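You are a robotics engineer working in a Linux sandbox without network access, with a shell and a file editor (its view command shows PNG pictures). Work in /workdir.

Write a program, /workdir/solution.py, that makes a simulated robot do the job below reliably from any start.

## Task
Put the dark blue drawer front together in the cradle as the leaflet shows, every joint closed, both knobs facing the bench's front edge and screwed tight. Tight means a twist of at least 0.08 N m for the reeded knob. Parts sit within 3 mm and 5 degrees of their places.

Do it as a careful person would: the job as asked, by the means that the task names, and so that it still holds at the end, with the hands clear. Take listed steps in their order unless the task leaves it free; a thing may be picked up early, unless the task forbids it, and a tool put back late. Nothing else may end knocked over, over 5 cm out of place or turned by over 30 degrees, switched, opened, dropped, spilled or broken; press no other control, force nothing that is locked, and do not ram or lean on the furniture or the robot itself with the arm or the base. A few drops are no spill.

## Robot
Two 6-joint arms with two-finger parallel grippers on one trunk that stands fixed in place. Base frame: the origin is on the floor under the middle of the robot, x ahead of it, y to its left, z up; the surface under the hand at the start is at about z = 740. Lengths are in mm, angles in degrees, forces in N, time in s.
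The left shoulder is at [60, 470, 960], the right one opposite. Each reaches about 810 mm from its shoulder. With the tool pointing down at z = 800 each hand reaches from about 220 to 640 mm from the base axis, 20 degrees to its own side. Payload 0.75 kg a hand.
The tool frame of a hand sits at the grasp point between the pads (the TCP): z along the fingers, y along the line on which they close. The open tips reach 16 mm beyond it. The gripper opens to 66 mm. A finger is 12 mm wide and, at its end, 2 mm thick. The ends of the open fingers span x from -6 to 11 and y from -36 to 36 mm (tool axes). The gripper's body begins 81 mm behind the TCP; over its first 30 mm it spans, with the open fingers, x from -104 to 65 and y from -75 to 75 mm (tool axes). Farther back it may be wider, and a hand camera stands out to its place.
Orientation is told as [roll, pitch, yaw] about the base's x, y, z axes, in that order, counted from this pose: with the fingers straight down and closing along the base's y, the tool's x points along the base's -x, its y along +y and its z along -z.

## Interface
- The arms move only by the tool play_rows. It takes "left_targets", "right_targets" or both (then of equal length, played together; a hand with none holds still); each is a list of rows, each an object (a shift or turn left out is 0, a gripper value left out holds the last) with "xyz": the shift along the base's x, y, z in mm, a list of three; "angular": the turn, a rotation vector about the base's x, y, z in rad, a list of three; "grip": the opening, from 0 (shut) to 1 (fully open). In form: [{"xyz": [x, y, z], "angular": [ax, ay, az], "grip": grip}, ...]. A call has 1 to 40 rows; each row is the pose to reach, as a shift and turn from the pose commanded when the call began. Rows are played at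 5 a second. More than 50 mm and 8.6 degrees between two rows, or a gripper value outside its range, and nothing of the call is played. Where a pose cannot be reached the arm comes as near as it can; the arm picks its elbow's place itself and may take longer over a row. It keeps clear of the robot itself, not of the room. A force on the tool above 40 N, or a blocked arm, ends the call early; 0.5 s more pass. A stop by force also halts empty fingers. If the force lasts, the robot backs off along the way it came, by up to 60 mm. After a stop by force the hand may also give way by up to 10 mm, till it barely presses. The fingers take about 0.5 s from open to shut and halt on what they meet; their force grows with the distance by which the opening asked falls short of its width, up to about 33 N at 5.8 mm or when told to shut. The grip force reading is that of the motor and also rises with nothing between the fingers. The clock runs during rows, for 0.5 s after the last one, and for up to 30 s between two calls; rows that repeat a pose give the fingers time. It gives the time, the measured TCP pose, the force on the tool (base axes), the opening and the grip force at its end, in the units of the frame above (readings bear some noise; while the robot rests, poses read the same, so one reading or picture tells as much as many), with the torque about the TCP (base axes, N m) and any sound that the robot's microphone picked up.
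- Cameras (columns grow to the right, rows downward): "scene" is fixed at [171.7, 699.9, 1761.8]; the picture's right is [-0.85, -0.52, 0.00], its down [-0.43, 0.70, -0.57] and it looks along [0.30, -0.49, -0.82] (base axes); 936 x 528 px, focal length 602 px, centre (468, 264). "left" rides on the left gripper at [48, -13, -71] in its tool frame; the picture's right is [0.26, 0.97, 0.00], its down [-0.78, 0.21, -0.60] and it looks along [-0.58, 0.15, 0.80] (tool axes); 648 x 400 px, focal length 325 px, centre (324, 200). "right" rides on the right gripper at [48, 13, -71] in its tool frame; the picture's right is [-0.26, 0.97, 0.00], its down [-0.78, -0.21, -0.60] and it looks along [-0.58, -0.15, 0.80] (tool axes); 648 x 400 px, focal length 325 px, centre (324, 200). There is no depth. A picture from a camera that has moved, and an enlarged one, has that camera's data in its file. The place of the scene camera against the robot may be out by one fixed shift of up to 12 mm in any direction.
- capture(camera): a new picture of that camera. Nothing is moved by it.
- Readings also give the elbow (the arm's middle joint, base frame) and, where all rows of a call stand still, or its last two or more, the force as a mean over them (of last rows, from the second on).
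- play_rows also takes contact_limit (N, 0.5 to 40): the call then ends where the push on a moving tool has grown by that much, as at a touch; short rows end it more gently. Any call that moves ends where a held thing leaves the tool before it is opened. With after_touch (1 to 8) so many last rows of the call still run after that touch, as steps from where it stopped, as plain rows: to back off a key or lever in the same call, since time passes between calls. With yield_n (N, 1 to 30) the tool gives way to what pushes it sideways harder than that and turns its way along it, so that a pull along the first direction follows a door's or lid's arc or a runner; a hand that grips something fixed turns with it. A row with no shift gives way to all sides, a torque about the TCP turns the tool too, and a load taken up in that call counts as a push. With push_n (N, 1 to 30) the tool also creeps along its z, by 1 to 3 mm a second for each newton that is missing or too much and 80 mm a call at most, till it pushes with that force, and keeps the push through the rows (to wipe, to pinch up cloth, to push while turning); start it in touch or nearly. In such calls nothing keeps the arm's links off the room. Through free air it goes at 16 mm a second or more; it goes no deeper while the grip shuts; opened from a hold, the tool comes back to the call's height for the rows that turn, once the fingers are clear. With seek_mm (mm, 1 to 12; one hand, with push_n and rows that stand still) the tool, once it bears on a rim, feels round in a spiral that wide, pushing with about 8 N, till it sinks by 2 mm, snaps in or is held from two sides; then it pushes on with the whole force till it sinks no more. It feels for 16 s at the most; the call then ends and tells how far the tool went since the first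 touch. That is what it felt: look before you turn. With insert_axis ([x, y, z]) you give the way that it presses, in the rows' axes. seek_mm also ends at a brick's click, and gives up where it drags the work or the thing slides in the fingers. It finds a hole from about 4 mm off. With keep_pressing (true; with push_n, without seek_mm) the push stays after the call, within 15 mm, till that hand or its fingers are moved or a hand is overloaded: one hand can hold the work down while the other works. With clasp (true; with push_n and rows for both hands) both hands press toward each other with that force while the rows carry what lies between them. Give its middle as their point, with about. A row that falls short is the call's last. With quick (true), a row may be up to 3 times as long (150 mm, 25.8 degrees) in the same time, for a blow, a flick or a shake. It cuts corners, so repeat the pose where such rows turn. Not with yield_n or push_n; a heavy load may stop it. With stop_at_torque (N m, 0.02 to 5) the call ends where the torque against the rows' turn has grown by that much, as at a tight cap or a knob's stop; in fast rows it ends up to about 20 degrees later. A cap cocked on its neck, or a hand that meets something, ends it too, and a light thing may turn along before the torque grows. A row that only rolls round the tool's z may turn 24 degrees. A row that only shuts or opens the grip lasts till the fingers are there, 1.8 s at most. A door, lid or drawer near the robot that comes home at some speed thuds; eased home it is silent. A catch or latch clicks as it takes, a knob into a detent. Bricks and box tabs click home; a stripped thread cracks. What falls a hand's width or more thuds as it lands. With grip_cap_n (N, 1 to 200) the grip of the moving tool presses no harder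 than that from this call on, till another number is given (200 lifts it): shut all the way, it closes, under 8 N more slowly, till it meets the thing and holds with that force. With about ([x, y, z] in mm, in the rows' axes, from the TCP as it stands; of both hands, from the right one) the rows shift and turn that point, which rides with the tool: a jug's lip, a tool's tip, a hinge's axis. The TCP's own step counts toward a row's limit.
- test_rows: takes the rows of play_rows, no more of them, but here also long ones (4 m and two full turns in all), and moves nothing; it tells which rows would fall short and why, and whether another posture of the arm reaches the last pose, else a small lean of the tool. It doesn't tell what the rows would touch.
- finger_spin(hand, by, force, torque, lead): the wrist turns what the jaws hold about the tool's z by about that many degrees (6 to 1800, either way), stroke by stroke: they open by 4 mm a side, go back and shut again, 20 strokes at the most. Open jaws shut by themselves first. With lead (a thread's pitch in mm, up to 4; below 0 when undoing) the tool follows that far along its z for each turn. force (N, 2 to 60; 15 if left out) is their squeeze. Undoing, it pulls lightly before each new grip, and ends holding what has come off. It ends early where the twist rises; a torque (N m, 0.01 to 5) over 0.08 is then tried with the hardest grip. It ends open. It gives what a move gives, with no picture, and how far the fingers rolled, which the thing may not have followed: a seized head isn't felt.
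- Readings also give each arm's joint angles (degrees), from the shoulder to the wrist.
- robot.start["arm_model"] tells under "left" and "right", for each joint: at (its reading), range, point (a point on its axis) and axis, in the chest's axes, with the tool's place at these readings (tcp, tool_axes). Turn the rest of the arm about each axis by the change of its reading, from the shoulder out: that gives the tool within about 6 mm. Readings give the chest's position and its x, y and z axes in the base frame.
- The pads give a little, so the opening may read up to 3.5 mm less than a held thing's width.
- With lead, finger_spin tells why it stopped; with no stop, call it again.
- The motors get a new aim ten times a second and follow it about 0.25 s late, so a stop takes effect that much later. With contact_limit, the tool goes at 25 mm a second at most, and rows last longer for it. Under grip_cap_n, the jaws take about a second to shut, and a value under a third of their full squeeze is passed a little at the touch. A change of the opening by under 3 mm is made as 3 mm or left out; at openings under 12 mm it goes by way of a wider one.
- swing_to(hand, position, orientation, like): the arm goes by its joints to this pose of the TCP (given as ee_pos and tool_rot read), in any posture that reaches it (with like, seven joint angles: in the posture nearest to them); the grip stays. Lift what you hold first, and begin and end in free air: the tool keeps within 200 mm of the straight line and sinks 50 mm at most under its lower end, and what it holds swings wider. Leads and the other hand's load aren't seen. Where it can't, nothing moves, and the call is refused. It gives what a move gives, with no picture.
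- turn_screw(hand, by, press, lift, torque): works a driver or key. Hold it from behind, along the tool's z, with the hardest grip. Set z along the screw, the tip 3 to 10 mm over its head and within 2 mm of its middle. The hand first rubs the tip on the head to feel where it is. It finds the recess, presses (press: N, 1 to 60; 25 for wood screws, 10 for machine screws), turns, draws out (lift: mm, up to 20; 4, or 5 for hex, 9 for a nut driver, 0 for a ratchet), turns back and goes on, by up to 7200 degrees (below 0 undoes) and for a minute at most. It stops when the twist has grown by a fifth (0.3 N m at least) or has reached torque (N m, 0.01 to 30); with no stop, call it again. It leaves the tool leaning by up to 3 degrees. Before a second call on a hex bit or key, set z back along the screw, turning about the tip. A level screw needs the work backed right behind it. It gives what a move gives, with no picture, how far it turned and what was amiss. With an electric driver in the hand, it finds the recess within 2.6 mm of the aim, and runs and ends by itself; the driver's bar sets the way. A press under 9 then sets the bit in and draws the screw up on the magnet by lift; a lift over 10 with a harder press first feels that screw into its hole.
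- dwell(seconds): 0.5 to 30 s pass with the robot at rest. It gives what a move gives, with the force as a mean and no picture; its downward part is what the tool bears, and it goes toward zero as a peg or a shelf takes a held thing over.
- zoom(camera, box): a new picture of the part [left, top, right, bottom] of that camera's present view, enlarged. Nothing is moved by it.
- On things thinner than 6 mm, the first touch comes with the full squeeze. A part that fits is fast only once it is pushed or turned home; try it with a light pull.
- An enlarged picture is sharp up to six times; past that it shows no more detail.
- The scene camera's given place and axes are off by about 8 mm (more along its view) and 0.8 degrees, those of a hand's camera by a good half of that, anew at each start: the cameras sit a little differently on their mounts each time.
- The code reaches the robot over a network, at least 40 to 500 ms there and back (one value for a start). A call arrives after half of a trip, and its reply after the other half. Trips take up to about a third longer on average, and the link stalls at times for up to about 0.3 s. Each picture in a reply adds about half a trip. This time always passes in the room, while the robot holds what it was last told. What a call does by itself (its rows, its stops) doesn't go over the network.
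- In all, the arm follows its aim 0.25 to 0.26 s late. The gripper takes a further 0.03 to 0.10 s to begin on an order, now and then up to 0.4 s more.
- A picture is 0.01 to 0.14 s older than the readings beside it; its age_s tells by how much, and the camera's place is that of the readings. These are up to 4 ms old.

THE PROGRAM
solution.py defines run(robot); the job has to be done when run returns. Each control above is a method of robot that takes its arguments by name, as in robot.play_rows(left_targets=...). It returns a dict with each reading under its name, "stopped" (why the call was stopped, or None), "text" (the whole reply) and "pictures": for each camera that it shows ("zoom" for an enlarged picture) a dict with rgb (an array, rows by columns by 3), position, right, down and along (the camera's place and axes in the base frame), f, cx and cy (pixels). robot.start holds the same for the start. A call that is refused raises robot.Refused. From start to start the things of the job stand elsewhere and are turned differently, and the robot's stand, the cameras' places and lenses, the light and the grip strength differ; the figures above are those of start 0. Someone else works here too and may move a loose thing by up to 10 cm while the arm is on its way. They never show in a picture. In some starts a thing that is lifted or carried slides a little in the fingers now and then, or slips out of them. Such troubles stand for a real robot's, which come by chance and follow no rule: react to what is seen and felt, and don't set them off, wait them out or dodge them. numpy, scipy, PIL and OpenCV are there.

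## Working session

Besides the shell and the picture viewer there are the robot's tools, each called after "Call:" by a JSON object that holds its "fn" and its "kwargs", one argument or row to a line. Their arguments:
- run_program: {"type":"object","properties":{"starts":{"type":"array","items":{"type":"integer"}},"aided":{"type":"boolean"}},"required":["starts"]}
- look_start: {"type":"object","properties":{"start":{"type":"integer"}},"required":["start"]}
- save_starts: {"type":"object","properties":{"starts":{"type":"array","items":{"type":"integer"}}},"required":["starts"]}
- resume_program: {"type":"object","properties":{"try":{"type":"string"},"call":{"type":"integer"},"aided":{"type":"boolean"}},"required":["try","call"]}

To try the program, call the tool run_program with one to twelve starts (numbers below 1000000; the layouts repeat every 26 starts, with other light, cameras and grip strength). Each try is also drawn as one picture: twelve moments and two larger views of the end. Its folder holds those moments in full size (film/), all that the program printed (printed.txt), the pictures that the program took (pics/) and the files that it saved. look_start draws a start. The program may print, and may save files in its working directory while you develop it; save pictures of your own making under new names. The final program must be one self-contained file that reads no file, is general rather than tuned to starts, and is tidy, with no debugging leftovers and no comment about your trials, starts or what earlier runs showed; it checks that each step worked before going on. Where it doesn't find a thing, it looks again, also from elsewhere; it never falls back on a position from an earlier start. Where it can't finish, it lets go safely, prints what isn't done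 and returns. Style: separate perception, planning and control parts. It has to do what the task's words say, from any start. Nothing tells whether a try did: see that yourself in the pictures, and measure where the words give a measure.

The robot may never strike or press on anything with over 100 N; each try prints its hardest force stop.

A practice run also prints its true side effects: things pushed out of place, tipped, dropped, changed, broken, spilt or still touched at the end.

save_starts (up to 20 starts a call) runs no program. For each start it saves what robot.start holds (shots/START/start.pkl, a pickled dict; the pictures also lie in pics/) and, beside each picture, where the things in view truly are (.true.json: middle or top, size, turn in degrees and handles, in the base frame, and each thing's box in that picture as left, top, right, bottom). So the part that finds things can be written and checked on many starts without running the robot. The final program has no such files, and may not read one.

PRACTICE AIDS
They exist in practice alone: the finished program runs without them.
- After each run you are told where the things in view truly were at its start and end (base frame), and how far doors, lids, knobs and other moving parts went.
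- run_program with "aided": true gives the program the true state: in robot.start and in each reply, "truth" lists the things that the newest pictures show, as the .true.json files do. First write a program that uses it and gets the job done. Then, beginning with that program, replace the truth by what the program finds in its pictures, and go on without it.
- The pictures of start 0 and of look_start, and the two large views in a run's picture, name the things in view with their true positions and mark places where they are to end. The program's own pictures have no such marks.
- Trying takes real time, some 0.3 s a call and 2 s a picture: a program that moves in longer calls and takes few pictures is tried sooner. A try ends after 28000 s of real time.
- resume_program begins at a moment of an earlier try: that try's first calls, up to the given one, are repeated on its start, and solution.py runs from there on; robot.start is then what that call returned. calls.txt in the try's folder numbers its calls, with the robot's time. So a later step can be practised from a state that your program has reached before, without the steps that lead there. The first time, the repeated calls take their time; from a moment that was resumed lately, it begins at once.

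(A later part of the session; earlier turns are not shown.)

```bash
cd /workdir && cat dev/i_hands.py
```

```text
# ======================================================================================
# Control: moving and looking
# ======================================================================================


class Setback(Exception):
    """Something didn't go as planned."""


class Lost(Setback):
    """A part isn't where it was taken to be."""

    def __init__(self, thing):
        super().__init__(f"the {thing.family} isn't where it should be")
        self.thing = thing


def joint_path(start, waypoints, stride):
    """Joint angles for rows that pass some waypoints, with about `stride` mm between them."""
    path = []
    for end in waypoints:
        count = int(np.linalg.norm((end - start) * Workspace.LEVERS) / stride) + 1
        path += [start + (end - start) * k / count for k in range(1, count + 1)] + [end]
        start = end
    return path


class Hands:
    """Moves the arms through the scene and keeps the scene up to date."""

    def __init__(self, robot):
        self.robot, self.arms, self.scene = robot, Arms(robot), Scene(robot.start)
        self.lenses = {camera: Picture(raw) for camera, raw in robot.start["pictures"].items()}
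        self.leaflet = self.bare = self.steadying = None
        self.room = Room(np.mean([tool_reading(robot.start, hand)[1, 3] for hand in SIDE]))
        self.sync()

    def sync(self):
        self.scene.read(self.arms.q, self.arms.opening)
        for hand, drive in self.arms.drives.items():
            drive.load = self.scene.load(hand)

    def arm(self, hand):
        """The arm as it truly stands."""
        scene, thing = self.scene, self.scene.held(hand)
        tool, values = scene.tools[hand], scene.belief.values
        cargo = (thing.kind, values[thing.name]) if thing else ()
        return Arm(hand, tool.q + tool.slack(values, tool.torques), values[hand][10:], scene.opening[hand], *cargo)

    def space(self):
        things = {thing: self.scene.pose(thing) for thing in self.scene.things if not thing.holder}
        for thing in self.scene.loose():
            sunk = BENCH_Z - apply(things[thing], thing.kind.shape.points)[:, 2].min()
            things[thing] = shifted(things[thing], max(sunk, 0) * EZ)
        return Workspace(things, [self.arm(hand) for hand in SIDE], self.room)

    def grips(self, hand):
        """Whether the fingers' opening bears out that the hand holds something."""
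        thing = self.scene.held(hand)
        return bool(thing) and self.scene.opening[hand] > max(thing.grasp.width - 5, 1.2)

    # Moves

    def follow(self, paths, opening=None, **options):
        """Plays paths of joint readings. A stop is a setback, unless the arm only falls a little short of the end."""
        stopped = self.arms.follow(paths, dict.fromkeys(paths, opening), **options)
        self.sync()
        for hand in paths:
            if self.scene.held(hand) and not self.grips(hand):
                raise Lost(self.scene.held(hand))
        left = max(np.abs(path[-1] - self.arms.q[hand]).max() for hand, path in paths.items())
        if stopped and not (stopped == Arms.SHORT and left < 5 * DEG):
            raise Setback(f"the arm was stopped: {stopped}")

    def travel(self, goal, opening=None):
        """Takes an arm through free air to a posture, with the other one out of its way."""
        if not goal:
            raise Setback("a pose is out of reach")
        hand = goal.hand
        busy = self.scene.held(other(hand)) or self.steadying == other(hand)
        for margin in [AT_WORK + 3] if busy else [IN_TRANSIT, AT_WORK]:
            arm, space = self.arm(hand), self.space()
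            arm = arm.holding(max(arm.opening, opening or 0), arm.kind, arm.hold)
            spare = np.minimum(space.with_arms().clearance(arm.at(goal.q)), margin)
            route = (space.clearance(arm.at(goal.q)) >= spare).all() and space.route(arm, goal.q)
            if route:
                slack = arm.q - self.arms.q[hand]
                return self.follow({hand: [q - slack for q in joint_path(arm.q, route, 38 if arm.kind else 50)]}, opening)
            if margin is IN_TRANSIT:
                self.park(other(hand))
        raise Setback(f"there is no way for the {hand} arm")

    def park(self, hand):
        arm = self.arm(hand)
        goal = arm.reaching(pose(TOOL_DOWN, (300, shoulder(hand)[1], 1030)))
        if np.abs(goal.q - arm.q).max() < 3 * DEG:
            return
        route = self.space().route(arm, goal.q)
        if not route:
            raise Setback(f"the {hand} arm can't get clear")
        self.follow({hand: [q - arm.q + self.arms.q[hand] for q in joint_path(arm.q, route, 50)]})

    def line(self, hand, tools, stride):
        """Joint readings along straight lines through some tool poses."""
        path, start = [], self.scene.tool(hand)
        for end in tools:
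            distance, angle = gap(start, end)
            count = int(max(distance, 200 * angle) / stride) + 1
            path += [self.scene.readings_for(hand, blend(start, end, k / count)) for k in range(1, count + 1)]
            start = end
        if any(q is None for q in path):
            raise Setback(f"the {hand} arm can't reach")
        return path

    def glide(self, hand, *tools, stride=12, **options):
        self.follow({hand: self.line(hand, tools, stride)}, **options)

    def settle(self, hand, tool, points, tolerance, way=np.zeros(3), tries=5):
        """Brings the tool to a pose, till some points (in tool axes) are within the tolerance; along `way`, thrice that."""
        for attempt in range(tries):
            misses = apply(self.scene.tool(hand), points) - apply(tool, points)
            miss = np.linalg.norm(misses - np.outer(misses @ way, way) * 2 / 3, axis=1).max()
            if miss < tolerance * (1 + 0.2 * attempt):
                return
            self.glide(hand, tool)

    def press(self, hand, tool, force, stride=6):
        """Goes toward a pose in touch with something, and presses there with a force."""
        path = self.line(hand, [tool], stride)
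        lead = self.arms.drives[hand].lead(path[-1], force, tool[:3, 3])
        self.follow({hand: path + [path[-1] + lead]}, free=False)

    def ease(self, hand):
        """Takes the push off the arm where it stands."""
        self.arms.drives[hand].q = self.arms.q[hand]
        self.follow({hand: [self.arms.q[hand]]}, free=False)

    def grip(self, hand, opening):
        """Opens or shuts the fingers. A stop by force halts them, so they are then told once more."""
        for _ in range(2):
            if not self.arms.play({hand: [self.arms.drives[hand].aim] * 2}, {hand: opening}, grip_cap_n=HARDEST_GRIP):
                break
        self.sync()

    # Looks

    def view(self, camera, focus=None, lasting=False):
        """A new view; it is enlarged to the points in focus if they are small in it."""
        if focus is not None:
            lens = self.lenses[camera]
            pixels, depth = lens.pixels(self.scene.belief.pose(self.scene.camera(camera)), focus)
            size = lens.size * max((np.ptp(pixels, axis=0) + 90 * lens.f / abs(depth.mean())) / lens.size).clip(0.2, 1)
            corner = np.clip((pixels.min(0) + pixels.max(0) - size) / 2, 0, lens.size - size)
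            if size[0] < 0.75 * lens.size[0]:
                raw = self.robot.zoom(camera=camera, box=np.r_[corner, corner + size].astype(int).tolist())
                return self.scene.view(camera, raw["pictures"]["zoom"], True, lasting)
        return self.scene.view(camera, self.robot.capture(camera=camera)["pictures"][camera], False, lasting)

    def expect(self, views, thing):
        """Takes in some views, which must show a thing about where it is taken to be."""
        before = self.scene.pose(thing)
        if self.scene.track(views, [thing]):
            raise Lost(thing)
        if gap(before, self.scene.pose(thing))[1] > (65 if thing.holder or thing.placed else 25) * DEG:
            raise Setback(f"the {thing.family} is turned otherwise than it seemed to be")

    def hidden_share(self, arm, eye, points):
        """The share of some points that a camera on this arm, in another posture, wouldn't see."""
        scene = self.scene
        tools = {**scene.tools, arm.hand: ToolFrame(arm.hand, arm.hand + " play",
                                                    arm.q - self.arm(arm.hand).q + self.arms.q[arm.hand], 0)}
        placed = [(scene.belief.pose(frame), shape) for frame, shape in scene.bodies() + scene.robot_bodies(tools)]
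        depth = first_hits(eye, points - eye, placed)[0]
        camera = arm.tool @ scene.belief.values[arm.hand + " camera"]
        lens = self.lenses[arm.hand]
        pixels, ahead = lens.pixels(camera, points)
        return np.mean((depth < 1 - 6 / np.linalg.norm(points - eye, axis=1)) | ~lens.shows(pixels, 10) | (ahead < 0))

    def viewpoint(self, hand, points, avoid=(), **wishes):
        space = self.space()
        return viewpoint(space.with_arms(*space.arms, *avoid), self.arm(hand), self.scene.belief.values[hand + " camera"],
                         points, lambda arm, eye: self.hidden_share(arm, eye, points), **wishes)

    def lookout(self, hand, x, y, turn):
        """The arm over a spot of its half of the bench, or as near to that as it comes from its own side."""
        axes = rot_z(turn * SIDE[hand]) @ rot_y(12 * DEG) @ TOOL_DOWN
        tools = (pose(axes, (x, self.room.middle - SIDE[hand] * (y + more), 1030)) for more in range(0, 150, 25))
        return next(filter(None, map(self.arm(hand).reaching, tools)), None)

    def survey(self):
        """Looks over the whole bench with all three cameras, till everything is found."""
        scene, views = self.scene, []
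        for attempt, stops in enumerate((((330, 470), (330, 300), (330, 150)), ((280, 220), (400, 400)),
                                         ((420, 170), (280, 520)))):
            for x, y in stops:
                goals = {hand: goal for hand in SIDE if (goal := self.lookout(hand, x, y, 0.3 * attempt))}
                if scene.things:
                    for goal in goals.values():
                        self.travel(goal, None if scene.held(goal.hand) else FULL_OPENING)
                else:
                    self.follow({hand: joint_path(self.arms.q[hand], [goal.q], 50) for hand, goal in goals.items()})
                views += [self.view(camera, lasting=True) for camera in ["scene"] * (y != 300) + list(SIDE)]
            tied = scene.survey(views)
            if not scene.missing():
                break
            if len(tied) < len(views) / 2:
                scene.start_over()
        for view, thing in itertools.product(tied, scene.loose("rail") + scene.loose("upright")):
            if not thing.identified:
                scene.read_grooves(view, thing)
        bench = scene.bench_map(tied)
        self.bare = bench.bare(apply(scene.pose(t), t.kind.probes) for t in scene.loose() if t.kind is not PANEL)
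        scene.forget_views()
        if scene.missing():
            raise Setback("not found: " + ", ".join(scene.missing()))
        if self.leaflet is None:
            self.leaflet = bench.leaflet()
            used = np.vstack([apply(scene.pose(thing), thing.kind.probes) for thing in scene.things])
            self.room = Room(scene.pose(scene.cradle)[1, 3], self.leaflet, used)

    def is_bare(self, points):
        """Whether the bench under some points was seen to be empty."""
        cells = BenchMap.cells(points)
        return bool((cells >= 0).all() and (cells < self.bare.shape).all() and self.bare[cells[:, 0], cells[:, 1]].all()
                    and points[:, 0].min() > BENCH_FRONT + 5)

    def identify(self):
        """Looks at the narrow faces of rails and uprights till it is known which is which and where the grooves are."""
        scene, tried = self.scene, []
        while unseen := scene.identify():
            def order(face):
                return tried.count(face), (scene.pose(face[0])[:3, :3] @ scene.narrow_face(*face)[0]) @ (1, 0, -2)

            thing, side = face = min(unseen, key=order)
            if tried.count(face) > 1:
                raise Setback(f"the groove of the {thing.family} can't be made out")
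            tried.append(face)
            T, (normal, points) = scene.pose(thing), scene.narrow_face(thing, side)
            normal, points = T[:3, :3] @ normal, apply(T, points[::16, 3:12:2].reshape(-1, 3))
            hands = sorted((hand for hand in SIDE if not scene.held(hand)), key=lambda hand: SIDE[hand] * T[1, 3])
            goals = (self.viewpoint(hand, points, facing=unit(normal + 0.5 * EZ),
                                    suits=lambda way: abs(way @ T[:3, 0]) < 1.45 * way @ normal) for hand in hands)
            goal = next(filter(None, goals), None)
            if goal:
                self.travel(goal, FULL_OPENING)
                view = self.view(goal.hand)
                self.expect([view], thing)
                for part in scene.loose("rail") + scene.loose("upright"):
                    if not part.identified:
                        scene.read_grooves(view, part)
```

```bash
cd /workdir && cat dev/j_skills.py
```

```text
# ======================================================================================
# Control: taking, passing on and fitting parts
# ======================================================================================


class Fitter(Hands):
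    """The skills of the job. Each checks its outcome and raises a Setback if that is wrong."""

    PADS = np.array([(0, 0, 12), (0, 0, -12), (0, 12, 0)], float)
    KNOB_CLEAR, LIGHT_GRIP, FIRM_GRIP = 39.0, 8, 14
    STEADYING_PUSH, LEANING_PUSH, LEAN_BACK = 12.0, 1.0, 16.0
    SNUG_TWIST, LASTING_TWIST, TIGHT_TWIST = 0.1, 0.17, 0.27

    def find(self, cameras, thing, focus=None):
        """Measures where a thing is, from the cameras named; those but the first are enlarged to the focus."""
        self.expect([self.view(camera, focus if k else None) for k, camera in enumerate(cameras)], thing)

    def grasp_of(self, thing):
        return thing.grasp.measured(self.scene.belief.values[thing.name])

    def close_on(self, hand, thing, grasp, cameras):
        """From the end of the grasp's way in: goes in by sight and shuts the fingers."""
        scene = self.scene
        self.find(cameras, thing)
        self.glide(hand, grasp.approach(scene.pose(thing))[1])
        self.find(cameras, thing)
        try:
            tool = grasp.approach(scene.pose(thing))[0]
            self.glide(hand, tool, stride=7)
            self.settle(hand, tool, self.PADS, 1.3, tries=3)
            self.grip(hand, 0)
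            if gap(scene.tool(hand), tool)[0] > 7:
                raise Setback(f"the hand doesn't get to the {thing.family}")
            if not grasp.width - 4.2 < scene.opening[hand] < grasp.width + 2.5:
                raise Lost(thing)
        except Setback:
            self.open_and_leave(hand, grasp, scene.pose(thing))
            raise

    def open_and_leave(self, hand, grasp, T):
        self.grip(hand, grasp.opening)
        tools = grasp.approach(T)
        start = self.scene.tool(hand)
        self.glide(hand, *(shifted(start, tool[:3, 3] - tools[0][:3, 3]) for tool in tools[1:]), stride=8)

    def pick(self, thing, option):
        hand, grasp = option.arm.hand, option.grasp
        self.travel(option.arm, grasp.opening)
        self.close_on(hand, thing, grasp, [hand])
        self.scene.hold(hand, thing, grasp.squared or grasp)
        self.sync()
        self.glide(hand, shifted(self.scene.tool(hand), 45 * EZ), stride=9)
        self.find([hand], thing)

    def pass_on(self, thing, meeting):
        """Hands a part to the other hand."""
        scene, giver, taker, grasp = self.scene, thing.holder, other(thing.holder), meeting.grasp
        self.travel(meeting.arm)
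        self.find([giver], thing)
        self.travel(self.arm(taker).reaching(grasp.approach(scene.pose(thing))[2], 6 * DEG), grasp.opening)
        self.close_on(taker, thing, grasp, [taker, giver])
        given, T = self.grasp_of(thing), scene.pose(thing)
        scene.hold(taker, thing, grasp)
        self.open_and_leave(giver, given, T)
        self.find([taker, giver], thing)

    def lay_down(self, thing, option):
        scene, hand = self.scene, thing.holder
        self.travel(self.arm(hand).reaching(shifted(option.pose @ option.grasp.tool, 45 * EZ), 6 * DEG))
        for height in (8, 0):
            scene.track([self.view(hand)], [thing])
            self.glide(hand, shifted(option.pose @ self.grasp_of(thing).tool, (height - 1) * EZ), stride=8, free=height > 0)
        self.ease(hand)
        grasp = self.grasp_of(thing)
        scene.let_go(thing)
        self.open_and_leave(hand, grasp, scene.pose(thing))
        self.find([hand], thing)

    # Fitting a part into its slot

    def aim(self, slot, thing, lift, nudge=0.0, roll=0.0):
        """The tool's pose with the held part so far from home, shifted by the nudge and turned round the way in."""
        T = slot.socket(self.scene.pose) @ shifted(slot.raised(lift), nudge) @ pose(rot_x(roll))
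        return T @ self.grasp_of(thing).tool

    def offsets(self, slot, thing, nudge=0.0):
        """How far the part's leading points are from home: along the way in, and aside from it; and its turn."""
        T, points = inverse(slot.socket(self.scene.pose)) @ self.scene.pose(thing), slot.leading_points()
        ways = apply(T, points) - apply(slot.offset, points) - nudge
        lifts = -ways @ slot.way
        return lifts, np.linalg.norm(ways + lifts[:, None] * slot.way, axis=1), gap(T, slot.offset)[1]

    def joint_points(self, slot, lift):
        """Points that show the part's leading end and what it goes into."""
        base = self.scene.pose(slot.base.thing)
        return np.vstack([apply(base @ slot.raised(lift + more), slot.leading_points()) for more in (0, 10)])

    def watch(self, hand, slot, grasp, anew=False):
        """Puts the free hand's camera where it sees the joint, or sees it from a new side; returns the cameras to use."""
        arm, base, points = self.arm(hand), self.scene.pose(slot.base.thing), self.joint_points(slot, slot.depth + 6)
        tools = [base @ slot.raised(lift) @ grasp.tool for lift in (0, slot.depth / 2, slot.depth)]
        tools += grasp.approach(base @ slot.offset)[1:]
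        tools += [base @ slot.offset @ pose(rot_x(roll)) @ grasp.tool for roll in slot.rolls]
        avoid = [there for tool in tools if (there := arm.reaching(tool, np.pi))]
        if anew:
            across = 1.6 * unit(points.mean(0) - self.scene.belief.pose(self.scene.camera(other(hand)))[:3, 3])
        elif len(slot.guides) == 3:
            across = EX
        else:
            across = unit(points.mean(0) - (tools[2] @ self.scene.belief.values[hand + " camera"])[:3, 3])
        goal = self.viewpoint(other(hand), points, avoid, across=across)
        if not goal:
            self.park(other(hand))
            return [hand, "scene"]
        self.travel(goal, FULL_OPENING)
        return [hand, other(hand)]

    def line_up(self, slot, thing, entry, nudge, cameras):
        """Brings the part's leading end, by sight, just short of an entry."""
        for attempt in range(6):
            points = apply(self.scene.belief.values[thing.name], slot.leading_points())
            self.settle(thing.holder, self.aim(slot, thing, entry + 3.5, nudge), points, 0.7, slot.way)
            self.scene.sway()
            self.find(cameras, thing, self.joint_points(slot, entry))
            lifts, aside, angle = self.offsets(slot, thing, nudge)
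            if aside.max() < 0.9 + 0.2 * attempt and angle < (1.5 + 0.3 * attempt) * DEG and lifts.max() < entry + 7:
                return

    def push(self, slot, thing, lift, nudge, force):
        """Moves the part on to so far from home, and presses there with a force."""
        way = self.scene.pose(slot.base.thing)[:3, :3] @ slot.way
        self.press(thing.holder, self.aim(slot, thing, lift, nudge), force * way)
        return self.offsets(slot, thing)[0]

    def step_in(self, slot, thing, entry, nudge):
        """Takes the part gently a little past an entry."""
        if self.push(slot, thing, entry - 4.5, nudge, 0).max() > entry - 2.5:
            self.push(slot, thing, entry - 4.5, nudge, 3)

    def push_home(self, slot, thing, force):
        """Pushes the part to its stop, harder where it sticks, and presses it there with a force."""
        lift, extra = self.offsets(slot, thing)[0].mean(), 0
        while extra < 15:
            target = max(lift - 16, slot.stop)
            before, lift = lift, self.push(slot, thing, target, 0, extra + force * (target == 0)).mean()
            if lift < slot.stop + 2:
                break
            extra += 5 * (before - lift < 2)

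    def draw_back(self, slot, thing, lift):
        """Draws a held part straight back till it is so far from home."""
        way = self.scene.pose(slot.base.thing)[:3, :3] @ slot.way * (self.offsets(slot, thing)[0].min() - lift)
        self.glide(thing.holder, shifted(self.scene.tool(thing.holder), way), stride=8)

    def look_round(self, slot, thing, entry, cameras):
        """Puts less trust in what is known, and looks at a joint from where the cameras are and from a new side."""
        self.scene.relax(0.3)
        self.find(cameras, thing, self.joint_points(slot, entry))
        cameras[:] = self.watch(thing.holder, slot, self.grasp_of(thing), anew=True)
        self.find(cameras, thing, self.joint_points(slot, entry))

    def enter(self, slot, thing, cameras):
        """Takes a held part as far into its slot as it goes without being turned, and looks after each step."""
        tries, pushes, entry = dict.fromkeys(slot.entries, 0), 0, slot.depth
        while True:
            self.scene.sway()
            self.find(cameras, thing, self.joint_points(slot, entry))
            lift = self.offsets(slot, thing)[0].max()
            entry = max((entry for entry in slot.entries if lift > entry - 1.8), default=0)
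            if pushes and lift < slot.stop + 2 + 0.6 * pushes:
                return
            if pushes == 3 or entry and tries[entry] == len(slot.nudges(entry)):
                raise Setback(f"the {slot.title} won't go in")
            if entry:
                if tries[entry] == 2:
                    self.look_round(slot, thing, entry, cameras)
                nudge = slot.nudges(entry)[tries[entry]]
                tries[entry] += 1
                self.line_up(slot, thing, entry, nudge, cameras)
                self.step_in(slot, thing, entry, nudge)
            else:
                pushes += 1
                self.push_home(slot, thing, 5 * pushes)

    def stand_up(self, slot, thing, cameras):
        """Brings a rail that is home and still held, and the front with it, to where it belongs in the cradle."""
        scene, hand = self.scene, thing.holder
        self.ease(hand)
        for attempt in range(3):
            home = slot.nominal(scene.pose(scene.cradle))
            if abs(apply(inverse(home), scene.pose(thing)[:3, 3])[0]) < 1 + 0.4 * attempt:
                break
            self.settle(hand, home @ self.grasp_of(thing).tool, self.PADS, 0.6, EZ)
            scene.sway()
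            self.find(cameras, thing)

    def fit(self, slot, thing, cameras):
        """Brings a part that is held before or in its slot home, and lets go of it.

        If that fails it is drawn back, but for a knob that is well on its stud and may have caught the thread.
        """
        scene, hand = self.scene, thing.holder
        try:
            self.enter(slot, thing, cameras)
            if slot.kind is KNOB:
                self.glide(hand, *(self.aim(slot, thing, slot.stop, roll=roll) for roll in slot.rolls), stride=25, free=False)
            elif slot.kind is RAIL:
                self.stand_up(slot, thing, cameras)
        except Setback:
            inside = self.offsets(slot, thing)[0].mean() < min(slot.entries) - 4
            if self.grips(hand) and not (inside and slot.kind is KNOB):
                self.draw_back(slot, thing, slot.depth + 14)
                raise
            if not inside:
                raise
        grasp, T = self.grasp_of(thing), scene.pose(thing)
        scene.seat(thing, slot.base.thing, inverse(scene.pose(slot.base.thing)) @ slot.socket(scene.pose) @ slot.raised(slot.stop))
        slot.thing = thing
        self.ease(hand)
        self.open_and_leave(hand, grasp, T)
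        scene.sway()
        self.find(cameras, thing)
        if slot.kind is not KNOB:
            self.check_home(slot)

    def check_home(self, slot):
        lifts, aside, angle = self.offsets(slot, slot.thing)
        if lifts.mean() > 2.5 or lifts.max() > 4 or aside.max() > 8 or angle > 6 * DEG:
            raise Setback(f"the {slot.title} isn't home")
        self.scene.belief.observe(slot.thing.frame, slot.base.thing.frame, slot.offset, spread((0.3, 1.5, 0.7), (2.5, 0.6, 0.5)))
        slot.fast = True

    def insert(self, slot, thing, put):
        """Takes a held part to its slot and puts it in."""
        hand = thing.holder
        self.scene.turn(thing, inverse(put.turn))
        self.travel(put.arm)
        self.find([hand], thing)
        self.glide(hand, self.aim(slot, thing, slot.depth + 12))
        self.fit(slot, thing, self.watch(hand, slot, self.grasp_of(thing)))

    def reseat(self, slot):
        """Takes hold of a part that doesn't sit right in its slot, and brings it home."""
        thing = slot.thing
        option = Planner(self.space(), thing, slot).regrasp()
        if not option:
            raise Setback(f"the {slot.title} is out of reach")
        hand = option.arm.hand
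        self.travel(option.arm, option.grasp.opening)
        cameras = self.watch(hand, slot, option.grasp)
        self.close_on(hand, thing, option.grasp, cameras)
        self.scene.hold(hand, thing, option.grasp)
        slot.thing = None
        self.sync()
        self.fit(slot, thing, cameras)

    # Screwing a knob tight

    def centre_on(self, hand, slot):
        """Measures a knob on its stud and puts the open fingers round it; returns how far it is from home."""
        scene, knob = self.scene, slot.thing
        self.grip(hand, self.KNOB_CLEAR)
        scene.sway()
        scene.belief.loosen(knob.name, spread((0, 0.7, 0.7), (1, 0.3, 0.3)))
        self.find([hand], knob)
        axes = axes_from(scene.pose(slot.base.thing)[:3, 0], scene.tool(hand)[:3, 1])
        self.settle(hand, pose(axes, apply(scene.pose(knob), -KNOB_GRIP * EX)), self.PADS, 0.9)
        return self.offsets(slot, knob)[0].mean()

    def twist(self, hand, moves, squeeze):
        """Rolls and grips as told, and returns the twist at the end. After a stop, the front is held down anew."""
        stopped = self.arms.twist(hand, moves, squeeze)
        torque = self.arms.torque(hand)
        self.sync()
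        if stopped and self.steadying:
            self.press(self.steadying, self.scene.tool(self.steadying), -self.STEADYING_PUSH * EZ)
        return torque

    def run_down(self, hand, start, end, strokes):
        """Turns a knob by some light strokes while the hand stays centred; returns their number, and if it got stiff."""
        centre = self.scene.tool(hand)[:3, 3]
        for count in range(1, strokes + 1):
            torque = self.twist(hand, [(self.KNOB_CLEAR, start), (0, end)], self.LIGHT_GRIP)
            stiff = torque > self.SNUG_TWIST or self.scene.opening[hand] < 20
            if stiff or np.linalg.norm(self.scene.tool(hand)[:3, 3] - centre) > 2.5:
                break
        return count, stiff

    def feel_home(self, hand, start, end):
        """Turns a knob by one stroke in short pieces; True as soon as it gets stiff."""
        self.twist(hand, [(self.KNOB_CLEAR, start), (0, start)], self.FIRM_GRIP)
        for angle in np.linspace(start, end, int(abs(end - start) / (22 * DEG)) + 2)[1:]:
            before = self.scene.tool(hand)[:3, 3]
            torque = self.twist(hand, [(0, angle)], self.FIRM_GRIP)
            jump = np.linalg.norm(self.scene.tool(hand)[:3, 3] - before)
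            if torque > self.SNUG_TWIST + 0.02 or jump > 1.8 or self.scene.opening[hand] < KNOB_WIDTH - 4:
                return True
        return False

    def pull_tight(self, hand, start):
        """Turns a knob on by small steps with the hardest grip; True once it bears a twist that shows it tight."""
        torques = []
        self.twist(hand, [(self.KNOB_CLEAR, start)], HARDEST_GRIP)
        for angle in np.arange(1, 10) * 1.1 * DEG:
            torques.append(self.twist(hand, [(0, start + SIDE[hand] * angle)], HARDEST_GRIP))
            if self.scene.opening[hand] < KNOB_WIDTH - 6 or len(torques) > 3 and max(torques[-2:]) < self.SNUG_TWIST:
                return False
            if len(torques) > 1 and torques[-2] > self.SNUG_TWIST and torques[-1] > self.TIGHT_TWIST:
                return True
        return np.mean(torques[-5:]) > self.LASTING_TWIST

    def screw(self, hand, slot):
        """Screws the knob that the hand is at down its stud and tight. The longer it is stiff, the less its look counts."""
        strokes, stiffness, lift = 0, 0, self.centre_on(hand, slot)
        start, end = self.space().stroke(self.arm(hand))
        lead = PITCH * max(abs(end - start) / (2 * np.pi), 0.1)
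        while strokes * lead < 3 * THREAD:
            if lift < (1.5 + stiffness if stiffness else 0.7) and self.pull_tight(hand, start):
                slot.fast = True
                return
            if lift > THREAD - 0.3:
                self.grip(hand, 0)
                self.glide(hand, self.scene.tool(hand) @ pose(None, min(lift - THREAD + 2, 3) * EZ), free=False)
            free = min(int((lift - 1.5) / lead), 5)
            count, stiff = self.run_down(hand, start, end, free) if free > 0 else (1, self.feel_home(hand, start, end))
            strokes, stiffness, lift = strokes + count, stiff * (stiffness + 1), self.centre_on(hand, slot)
        raise Setback(f"the {slot.title} doesn't get tight")

    def steady(self, option, rail, cameras):
        """Takes hold of the top rail, stands the front upright and holds it down."""
        scene, hand = self.scene, option.arm.hand
        self.travel(option.arm, option.grasp.opening)
        scene.sway()
        self.close_on(hand, rail.thing, option.grasp, cameras)
        self.steadying = hand
        target = tool = rail.nominal(scene.pose(scene.cradle)) @ option.grasp.tool
        self.settle(hand, tool, self.PADS, 0.8, EZ)
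        for _ in range(3):
            self.press(hand, target, -self.STEADYING_PUSH * EZ)
            miss = (scene.tool(hand) - tool)[:3, 3] * (1, 1, 0)
            if np.linalg.norm(miss) < 1.2:
                break
            target = shifted(target, -miss)
        scene.sway()

    def release(self, option, rail):
        """Takes the steadying hand off the top rail, and leaves the front upright.

        One finger leans the front back, so that its foot slides up to the front cheeks, and lets it down gently.
        """
        hand, grasp, home = option.arm.hand, option.grasp, rail.nominal(self.scene.pose(self.scene.cradle))
        self.steadying = None
        try:
            self.ease(hand)
            self.grip(hand, grasp.opening)
            self.press(hand, shifted(home @ grasp.tool, self.LEAN_BACK * EX), self.LEANING_PUSH * EX, stride=3)
            self.glide(hand, home @ grasp.tool, stride=2)
        finally:
            self.open_and_leave(hand, grasp, home)
        self.scene.sway()

    def straighten(self, rail):
        """Stands the front upright by the middle of its top rail."""
        holder = cheapest(rail_hold(self.space(), rail.thing, hand, self.room.middle) for hand in SIDE)
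        if not holder:
            raise Setback(f"the {rail.title} is out of reach")
        try:
            self.steady(holder, rail, [holder.arm.hand, other(holder.arm.hand)])
        finally:
            if self.steadying:
                self.release(holder, rail)

    def tighten(self, slot, rail):
        """Screws a knob tight that sits on its stud, while the other hand steadies the front if it can."""
        scene, knob = self.scene, slot.thing
        turner, holder = screwing(self.space(), slot, rail.thing, scene.pose(scene.cradle))
        if not turner:
            raise Setback(f"the {slot.title} is out of reach")
        hand = turner.arm.hand
        self.travel(turner.arm, self.KNOB_CLEAR)
        try:
            if holder:
                self.steady(holder, rail, [other(hand), hand])
                if np.abs(self.arm(hand).q - turner.arm.q).max() > 5 * DEG:
                    self.travel(turner.arm, self.KNOB_CLEAR)
            self.find([hand], knob)
            self.glide(hand, turner.grasp.approach(scene.pose(slot.base.thing) @ slot.raised(THREAD))[1])
            try:
                self.screw(hand, slot)
            finally:
                T = scene.pose(knob)
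                self.open_and_leave(hand, turner.grasp.measured(inverse(scene.tool(hand)) @ T), T)
        finally:
            if self.steadying:
                self.release(holder, rail)
```

```bash
cd /workdir && cat dev/h_drive.py
```

```text
# ======================================================================================
# Control: driving the soft arms
# ======================================================================================


class Drive:
    """Turns wanted joint readings into commands. It learns the arm's sag and friction as it goes.

    Rows count from a commanded pose that the robot doesn't tell, so that is estimated too.
    """

    STIFFNESS = np.array([43, 265, 227, 10.4, 37, 10.4])
    SMALLEST_MOVE = np.array([0.03, 0.03, 0.04, 0.1, 0.08, 0.12]) * DEG

    def __init__(self, hand, q):
        self.hand, self.q, self.load = hand, q, (0.0, np.zeros(3))
        self.sag = np.array([0.23, 0.07, 0.75, 0.4]) * DEG
        self.friction = np.array([0.19, 1.0, 0.45, 0.18, 0.27, 0.21]) * DEG
        self.cov = np.diag(np.r_[np.zeros(6), np.array([0.05, 0.04, 0.4, 0.4]) * DEG, 0.15 * self.friction] ** 2)
        self.forget_aim(q)

    def forget_aim(self, q):
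        """Takes the command to be the one that would leave the arm at q."""
        self.q, self.way = q, np.zeros(6)
        self.aim = self.command(q, self.way)
        self.cov[:6, :] = self.cov[:, :6] = 0
        self.cov[:6, :6] = np.diag(np.r_[np.full(3, 2 * DEG), np.full(3, 12)] ** 2)
        self.learn(q)

    def droop(self, q):
        posture = Posture(self.hand, q)
        own = posture.weight_torques()
        return np.r_[0, self.sag, 0] * own + (posture.weight_torques(*self.load) - own) / self.STIFFNESS

    def command(self, q, way):
        return Posture(self.hand, q - self.droop(q) + self.friction * way).tool

    def commands(self, path):
        """The poses to command for a path of joint readings, pushing each joint the way it has to go."""
        poses, rest, way = [], self.q, np.zeros(6)
        for q in path:
            moves = np.abs(q - rest) > self.SMALLEST_MOVE
            way, rest = np.where(moves, np.sign(q - rest), way), np.where(moves, q, rest)
            poses.append(self.command(q, way))
        self.way = way
        return poses

    def lead(self, q, force, point):
        """How far beyond q the joints must be sent to press with a force (N) at a point."""
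        return Posture(self.hand, q).twists().T @ np.r_[cross(point, force), force] / 1000 / self.STIFFNESS

    def learn(self, q):
        """Takes in where the joints came to rest in free air."""
        aimed = joint_angles(self.hand, self.aim)
        travel, self.q = np.abs(q - self.q).max(), q
        if aimed is None:
            return
        self.cov[:6, :6] += np.diag(np.r_[np.full(3, 0.1 * DEG), np.full(3, 0.3)] ** 2) * (1 + 6 * min(travel, 0.5))
        posture = Posture(self.hand, aimed)
        errors = twists(posture.tool)
        errors[3:, 3:] = np.eye(3)
        rates = np.c_[np.linalg.lstsq(posture.twists(), errors, rcond=1e-6)[0],
                      np.diag(posture.weight_torques())[:, 1:5], -np.diag(self.way)]
        noise = np.where(self.way != 0, 0.06 * DEG, 0.7 * self.friction)
        gain = self.cov @ rates.T @ np.linalg.inv(rates @ self.cov @ rates.T + np.diag(noise ** 2))
        step = gain @ (q - aimed - self.droop(q) + self.friction * self.way)
        self.cov = self.cov - gain @ rates @ self.cov
        self.aim = pose(self.aim[:3, :3] @ rotation(step[:3]), self.aim[:3, 3] + step[3:6])
        self.sag, self.friction = self.sag + step[6:10], np.maximum(self.friction + step[10:], 0.05 * DEG)


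class Arms:
    """The robot's two arms: plays paths of joint readings and keeps the latest readings."""

    ROW_SHIFT, ROW_TURN, ROW_ROLL, ROWS, CALL_TURN = 49.0, 8.4 * DEG, 23 * DEG, 40, 140 * DEG
    SHORT = "out of reach"

    def __init__(self, robot):
        self.robot = robot
        self.take(robot.start)
        self.drives = {hand: Drive(hand, self.q[hand]) for hand in SIDE}

    def take(self, reply):
        self.reply = reply
        self.q = {hand: joint_angles(hand, tool_reading(reply, hand)) for hand in SIDE}
        for hand, q in self.q.items():
            if q is None:
                self.q[hand] = np.delete(reply[hand + "_joint angles"], 2) * DEG
        self.opening = {hand: reply[hand + "_grip_width"] for hand in SIDE}
        return reply

    def follow(self, paths, openings=None, free=True, **options):
        """Plays a path for each hand named; returns why it was stopped, or None."""
        stopped = self.play({hand: self.drives[hand].commands(path) for hand, path in paths.items()},
                            openings, **options)
        if free and not stopped:
            for hand in paths:
                self.drives[hand].learn(self.q[hand])
        return stopped

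    def play(self, commands, openings=None, **options):
        """Commands a list of poses for each hand named, in rows that are short enough."""
        count = max(map(len, commands.values()))
        steps = [{hand: self.drives[hand].aim for hand in commands}]
        for k in range(count):
            last, step = steps[-1], {hand: poses[min(k, len(poses) - 1)] for hand, poses in commands.items()}
            size = max(np.max(np.divide(gap(last[hand], step[hand]), (self.ROW_SHIFT, self.ROW_TURN)))
                       for hand in step)
            pieces = int(size) + 1
            steps += [{hand: blend(last[hand], step[hand], n / pieces) for hand in step}
                      for n in range(1, pieces + 1)]
        del steps[0]
        while steps:
            chunk = list(itertools.takewhile(
                lambda step: all(gap(self.drives[hand].aim, step[hand])[1] < self.CALL_TURN for hand in step),
                steps[:self.ROWS]))
            del steps[:len(chunk)]
            rows = {hand + "_targets": [self._row(hand, step[hand], (openings or {}).get(hand)) for step in chunk]
                    for hand in commands}
            stopped = self._call(chunk[-1], **rows, **options)
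            if stopped:
                return stopped
        return None

    def twist(self, hand, moves, squeeze):
        """Makes some moves, each an opening and then an angle of the last joint; returns why it was stopped, or None."""
        drive, rows, rolled = self.drives[hand], [], 0.0
        start = joint_angles(hand, drive.aim)[5]
        for opening, angle in moves:
            goal = SIDE[hand] * (angle - start)
            rows += [{"angular": (roll * drive.aim[:3, 2]).tolist(), "grip": opening / FULL_OPENING}
                     for roll in np.linspace(rolled, goal, int(abs(goal - rolled) / self.ROW_ROLL) + 2)]
            rolled = goal
        stopped = self._call({hand: drive.aim @ pose(rot_z(rolled))}, **{hand + "_targets": rows}, grip_cap_n=squeeze)
        drive.q = self.q[hand]
        return stopped

    def torque(self, hand):
        """The twist that a hand bears about its tool's z, clockwise, in N m."""
        return -np.dot(self.reply[hand + "_wrist_torque"], tool_reading(self.reply, hand)[:3, 2])

    def _call(self, aims, **arguments):
        """Plays rows that end at the aims. A stop leaves both arms commanded to stay where they are."""
        reply = self.take(self.robot.play_rows(**arguments))
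        stopped = reply["stopped"] or (self.SHORT if self.SHORT in reply["text"] else None)
        for hand, drive in self.drives.items():
            drive.aim = aims.get(hand, drive.aim)
            if reply["stopped"] or stopped and hand in aims:
                drive.forget_aim(self.q[hand])
        return stopped

    def _row(self, hand, target, opening):
        aim = self.drives[hand].aim
        row = {"xyz": (target[:3, 3] - aim[:3, 3]).tolist(),
               "angular": rotation_vector(target[:3, :3] @ aim[:3, :3].T).tolist()}
        if opening is not None:
            row["grip"] = float(np.clip(opening / FULL_OPENING, 0, 1))
        return row
```

```bash
cd /workdir && sed -n 1,330p dev/g_plan.py
```

```text
# ======================================================================================
# Planning: keeping clear of things
# ======================================================================================

USUAL_LOW = np.array([-95, -52, 30, -163, 18, -165]) * DEG
USUAL_HIGH = np.array([97, 62, 165, 163, 108, 165]) * DEG
STRETCH = np.array([6, 6, 3, 6, 6, 6]) * DEG
AT_WORK, IN_TRANSIT = np.array([7.0, 0.4, -1.0, 0.0]), np.array([25.0, 18.0, 15.0, 55.0])
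RANDOM = np.random.default_rng(0)


def strain(q):
    """A cost that grows from 0 to 1 for each joint that nears an end of its usual range."""
    return (np.clip(1 - np.minimum(q - USUAL_LOW, USUAL_HIGH - q) / (22 * DEG), 0, 1) ** 2).sum()


def block_distances(points, blocks):
    """The distance of each point from the nearest of some blocks (axes, centres and half sizes)."""
    axes, centres, halves = blocks
    beyond = np.abs((points - centres[:, None]) @ axes) - halves[:, None]
    outside = np.maximum(beyond, 0)
    return (np.sqrt(np.einsum("bpk,bpk->bp", outside, outside)) + np.minimum(beyond.max(2), 0)).min(0)


def stacked(placed):
    """The blocks of some (pose, blocks) pairs as three arrays."""
    rows = [(T[:3, :3], apply(T, centre), half) for T, blocks in placed for centre, half in blocks]
    return [np.array(column) for column in zip(*rows)]


class Arm:
    """An arm at true joint angles q, with its opening and the kind of thing that it holds at `hold`."""

    LINKS = np.array([(1 - t, t, 0) for t in (0.4, 0.6, 0.8, 1)] + [(0, 1 - t, t) for t in (0.17, 0.33, 0.5, 0.67, 0.83)])
    LINK_RADIUS, SHOULDER_RADIUS, LEAST_REACH = 48.0, 125.0, 70.0

    def __init__(self, hand, q, shift, opening, kind=None, hold=None):
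        self.hand, self.q, self.shift, self.opening, self.kind, self.hold = hand, q, shift, opening, kind, hold
        self.posture = Posture(hand, q)
        self.tool = shifted(self.posture.tool, shift)

    def at(self, q):
        return Arm(self.hand, q, self.shift, self.opening, self.kind, self.hold)

    def reaching(self, tool, slack=0.0):
        """The arm with its tool at this pose, or None if that is out of its usual range."""
        q = joint_angles(self.hand, shifted(tool, -self.shift))
        if q is None or (q < USUAL_LOW - slack).any() or (q > USUAL_HIGH + slack).any():
            return None
        return self.at(q)

    def holding(self, opening, kind=None, hold=None):
        return Arm(self.hand, self.q, self.shift, opening, kind, hold)

    def balls(self):
        """Centres and radii that cover the links, the hand, the fingers and the load, and where these start."""
        joints = np.array([self.posture.shoulder, self.posture.elbow, self.posture.wrist]) + self.shift
        spheres = HAND_SPHERES[self.hand]
        local = [spheres[:, :3]] + [probes + side * self.opening / 2 * EY for side, probes in FINGER_PROBES.items()]
        centres = np.vstack([self.LINKS @ joints, apply(self.tool, np.vstack(local))])
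        starts = [0, len(self.LINKS) + len(spheres), len(centres)]
        centres = np.vstack([centres, apply(self.tool @ self.hold, self.kind.probes) if self.kind else [1e4 * (EX + EZ)]])
        radii = np.zeros(len(centres))
        radii[:starts[1]] = np.r_[np.full(len(self.LINKS), self.LINK_RADIUS), spheres[:, 3]]
        return centres, radii, starts

    def from_itself(self):
        """How far the hand and its load are from the robot's own body, and the wrist from being over the shoulder."""
        (centres, radii, starts), posture, links = self.balls, self.posture, len(self.LINKS)
        outer = np.r_[starts[1] - 4:starts[1], starts[2]:len(centres)]
        from_links = (cdist(centres[outer], centres[:links - 1]).min(1) - radii[outer]).min() - self.LINK_RADIUS
        from_trunk = np.minimum(np.linalg.norm(centres - posture.shoulder, axis=1) - self.SHOULDER_RADIUS, centres[:, 0])
        reach = (posture.wrist - posture.shoulder) @ cross(posture.axes[1], EZ)
        return min(from_links, (from_trunk - radii)[links:].min(), reach - self.LEAST_REACH)

    def from_arm(self, arm):
        """The distance of each of this arm's balls from another arm and its load."""
        centres, radii, starts = arm.balls
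        distances = (cdist(self.balls[0], centres[:starts[2]]) - np.maximum(radii[:starts[2]], 4)).min(1)
        distances[:self.balls[2][1]] -= 6
        if arm.kind:
            distances = np.minimum(distances, block_distances(self.balls[0], stacked([(arm.tool @ arm.hold, arm.kind.blocks)])))
        return distances


class Room:
    """What stands still round the work: the robot's stand, the bench with its ends, and the leaflet."""

    YS = np.arange(-1000.0, 1001, 20)
    FLOOR = [PLATFORM, (np.array([BENCH_FRONT + 500, 0, BENCH_Z - 50]), np.array([500, 1500, 50]))]

    def __init__(self, middle, leaflet=None, used=None):
        """Where the leaflet isn't known, the bench counts as free only as far back as the points `used` lie on it."""
        self.middle, self.margins = middle, 2
        self.back = np.full(len(self.YS), 520.0 if leaflet is None else 790.0)
        self.placed = [(np.eye(4), self.FLOOR)] + [(leaflet, LEAFLET.blocks)] * (leaflet is not None)
        if leaflet is None and used is not None:
            aside = np.maximum(np.abs(self.YS[:, None] - used[:, 1]) - 60, 0)
            self.back = np.maximum((used[:, 0] + 15 - 0.5 * aside).max(1), np.median(used[:, 0]) + 60)

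    def widen(self):
        """Gives up half of the margin that is kept from the leaflet, or from where it may be; twice at most."""
        if self.margins:
            self.margins, self.back = self.margins - 1, self.back + 10
            self.placed[1:] = [(T @ pose(None, 10 * EX), blocks) for T, blocks in self.placed[1:]]

    def within(self, points):
        """How far some points are from the ends and the back of the free space."""
        x, y, z = points.T
        behind = 0.9 * (np.interp(y, self.YS, self.back) - x) + 0.45 * (z - BENCH_Z)
        return np.minimum(760 - np.abs(y - self.middle), np.maximum(behind, z - 1030))


class Workspace:
    """What the arms must keep clear of: the room, the things and each other."""

    LEVERS = np.array([750, 750, 550, 330, 350, 200])

    def __init__(self, things, arms, room):
        """things maps each thing that isn't held to its pose."""
        self.things, self.arms, self.room = things, arms, room
        self.blocks = stacked(room.placed + [(T, thing.kind.blocks) for thing, T in things.items()])

    def with_thing(self, thing, T=None):
        """The same with a thing put elsewhere, or taken away."""
        things = {t: P for t, P in {**self.things, thing: T}.items() if P is not None}
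        return Workspace(things, self.arms, self.room)

    def with_arms(self, *arms):
        return Workspace(self.things, arms, self.room)

    def clearance(self, arm):
        """The free distance round an arm's body, its fingers and its load, and how far over the bench the load is."""
        centres, radii, starts = arm.balls
        free = np.minimum(block_distances(centres, self.blocks), self.room.within(centres))
        for near in self.arms:
            if near.hand != arm.hand:
                free = np.minimum(free, arm.from_arm(near))
        clear = np.minimum.reduceat(free - radii, starts)
        clear[0] = min(clear[0], arm.from_itself() + 10)
        return np.r_[clear, centres[starts[2]:, 0].mean() - BENCH_FRONT if arm.kind else np.inf]

    def along(self, arm, tools, need, slack=0.0):
        """The arm at each of some tool poses and its least clearance; None if one is out of reach or too tight."""
        arms = []
        for tool in tools:
            there = arm.reaching(tool, slack)
            if there is None or arms and np.abs(there.q - arms[-1].q).max() > 2:
                return None
            arms.append(there)
        least = np.full(4, np.inf)
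        for step in arms:
            least = np.minimum(least, self.clearance(step))
            if (least < need).any():
                return None
        return arms, least

    def stroke(self, arm):
        """The angles of the last joint between which the hand can roll freely, in the clockwise order."""
        ends, need = [], min(18, self.clearance(arm)[0] - 1)
        for step in np.array([-1, 1]) * SIDE[arm.hand] * 6 * DEG:
            q = arm.q
            while abs(q[5] + step) < 168 * DEG and self.clearance(arm.at(q + step * np.eye(6)[5]))[0] > need:
                q = q + step * np.eye(6)[5]
            ends.append(q[5])
        return ends

    def _share_free(self, arm, start, end, need):
        """The share of a straight move of the joints that is free."""
        length, done, safe = np.abs(end - start) @ self.LEVERS + 1e-6, 0.0, 0.0
        while True:
            spare = (self.clearance(arm.at(start + done * (end - start))) - need).min()
            if spare < 0:
                return safe
            if done == 1:
                return 1.0
            safe, done = done, min(1.0, done + max(1.5 * spare, 20) / length)

    def route(self, arm, goal):
        """Joint angles that lead the arm to the goal by free straight moves, or None."""
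        need = np.minimum(IN_TRANSIT, np.minimum(self.clearance(arm), self.clearance(arm.at(goal))) - 2)
        if self._share_free(arm, arm.q, goal, need) == 1:
            return [goal]
        trees = [[[arm.q]], [[goal]]]
        for count in range(600):
            width = min(0.15 + count / 150, 1) * np.array([0.6, 0.6, 0.6, 1.2, 0.7, 1.5])
            target = arm.q + RANDOM.random() * (goal - arm.q) + width * (RANDOM.normal(size=6) - (0, 0.6, 0.3, 0, 0, 0))
            target, paths = np.clip(target, USUAL_LOW, USUAL_HIGH), {}
            for k in (count % 2, 1 - count % 2):
                path = min(trees[k], key=lambda nodes: np.abs(nodes[-1] - target) @ self.LEVERS)
                share = self._share_free(arm, path[-1], target, need)
                if share < 1:
                    share *= 0.8
                target = path[-1] + share * (target - path[-1])
                paths[k] = path + [target]
                if share > 0.05:
                    trees[k].append(paths[k])
            if share == 1:
                return self._shortened(arm, paths[0] + paths[1][-2::-1], need)[1:]
        return None

    def _shortened(self, arm, path, need):
        for _ in range(4):
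            k = 1
            while k < len(path) - 1:
                before, after = path[k - 1], path[k + 1]
                eased = (path[k] + (before + after) / 2) / 2
                if self._share_free(arm, before, after, need) == 1:
                    del path[k]
                    continue
                if self._share_free(arm, before, eased, need) == self._share_free(arm, eased, after, need) == 1:
                    path[k] = eased
                k += 1
        return path


# ======================================================================================
# Planning: grasps
# ======================================================================================


class Grasp:
    """A way to hold a part: the tool's pose in the part's axes, the way in, the part's width there and a cost."""

    squared = None

    def __init__(self, tool, into, width, cost, planned=True):
        self.tool, self.hold, self.into, self.width, self.cost = tool, inverse(tool), into, width, cost
        self.opening, self.planned = min(width + 18, FULL_OPENING), planned

    @property
    def swivels(self):
        """Whether this is a hold on a panel's stud, round which the panel turns easily."""
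        return self.width < 6

    def measured(self, hold):
        """The same grasp with the part where it truly sits in the hand."""
        return Grasp(inverse(hold), self.into, self.width, self.cost, False)

    def turned(self, turn):
        """The grasp that a turn of the part's axes makes of this one."""
        return Grasp(turn @ self.tool, turn[:3, :3] @ self.into, self.width, self.cost, self.planned)

    def askew(self, angle):
        """This grasp with the pads at an angle to the part; as they shut, it becomes the grasp `squared`."""
        spot = self.tool @ pose(None, (3.5, 0, 8))
        grasp = self.turned(spot @ pose(rot_x(angle)) @ inverse(spot))
        grasp.squared, grasp.cost = self, self.cost + 1 + 4 * abs(angle)
        return grasp

    def approach(self, T):
        """The tool's poses on a part at T, and on the way out from there; a level way out soon bends up."""
        way = -T[:3, :3] @ unit(self.into + self.tool[:3, 2])
        level = abs(way[2]) < 0.15 and self.width < 45
        return [shifted(T @ self.tool, by) for by in (0, 20 * way, 22 * way + 45 * EZ if level else 48 * way)]


def pinches(centre, into, closing, room, width, leans, cost=0.0, off_axis=3.5):
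    """Grasps on a spot, with fingertips that go `room` beyond it, leaning about the line on which they close."""
    grasps = []
    for flip, lean in itertools.product((-1, 1), {sign * lean * DEG for lean in leans for sign in (-1, 1)}):
        R = rotation(lean * closing) @ axes_from(into, flip * closing)
        beyond = min((room - 5 * abs(np.sin(lean))) / np.cos(lean), 14)
        grasps.append(Grasp(pose(R, centre - R @ (off_axis, 0, 16 - beyond)), into, width, cost + 0.8 * lean ** 2))
    return grasps


def rail_grasps():
    grasps = []
    for s, y in itertools.product((-1, 1), (0, -28, 28)):
        grasps += pinches(np.array([0, y, s * 9]), -s * EZ, EX, 13, 20, (0, 15, 30, 45), abs(y) / 50)
        grasps += pinches(y * EY, -s * EX, EZ, 7.5, 45, (0, 20, 35), abs(y) / 50)
    return grasps


def upright_grasps():
    grasps = []
    for s in (-1, 1):
        for z in (0, -18, 18):
            grasps += pinches(z * EZ, -s * EX, EY, 7.5, 45, (0, 15, 27, 40), abs(z) / 100)
        grasps += pinches(s * 30 * EZ, -s * EZ, EX, 12, 20, (0, 20, 40, 55, 70))
    return grasps


def panel_grasps():
    grasps = []
    for turn in np.arange(0, 180, 22.5) * DEG:
        grasps += pinches(-11.4 * EX, EX, rot_x(turn) @ EY, 6.4, 5, (0, 15, 28, 40, 47))
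    for s in (-1, 1):
        grasps += pinches(s * 43 * EZ, -s * EZ, EX, 12, 8, (0, 20, 35, 50))
    return grasps


def knob_grasps():
    """Grasps on the rim of the cap: from its top, from the side of the foot, and across a knob that has toppled."""
    grasps = pinches(-22 * EX, -EZ, EY, 9, KNOB_WIDTH, (0, 15, 30), 1, 0)
    for closing in (rot_x(turn * DEG) @ EY for turn in range(0, 180, 30)):
        grasps += pinches(-22 * EX, EX, closing, 9, KNOB_WIDTH, (0, 20, 35, 43), 0, 0)
        grasps += pinches(-21 * EX, -EX, closing, 6, KNOB_WIDTH, (0, 20, 35), 0.5, 0)
    return grasps


GRASPS = {"rail": rail_grasps(), "upright": upright_grasps(), "panel": panel_grasps(), "knob": knob_grasps()}
KNOB_GRIP = 28.5
STEADYING_GRASPS = [grasp for y in range(-160, 161, 40)
                    for grasp in pinches(np.array([0, y, -9]), EZ, EX, 13, 20, (0, 20, 35, 45, 55))]
SCREWING_GRASPS = [Grasp(pose(axes_from(EX, rot_x(turn * DEG) @ EY), -KNOB_GRIP * EX), EX, KNOB_WIDTH, 0)
                   for turn in range(0, 360, 30)]


# ======================================================================================
# Planning: how a part gets to its place
# ======================================================================================


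class Slot:
    """A place of the finished front: a pose on another slot's part, reached by going along `way`.

    On its way the part goes into something at each of its entries: a distance from home, with the direction
    in which the fit is close there. The parts in the slots `guides` lead it, a push takes it as far as `stop`,
    and a knob is then started on its thread by way of `rolls`.
    """

    def __init__(self, title, kind, base, offset, entries, guides=(), way=-EZ, stop=0.0):
        self.title, self.kind, self.base, self.offset, self.way = title, kind, base, offset, way
        self.entries, self.depth, self.guides, self.stop = entries, max(entries, default=0), guides, stop
        self.thing, self.fast, self.rolls = None, False, [roll * DEG for roll in (30, 60, 90) if kind is KNOB]
```

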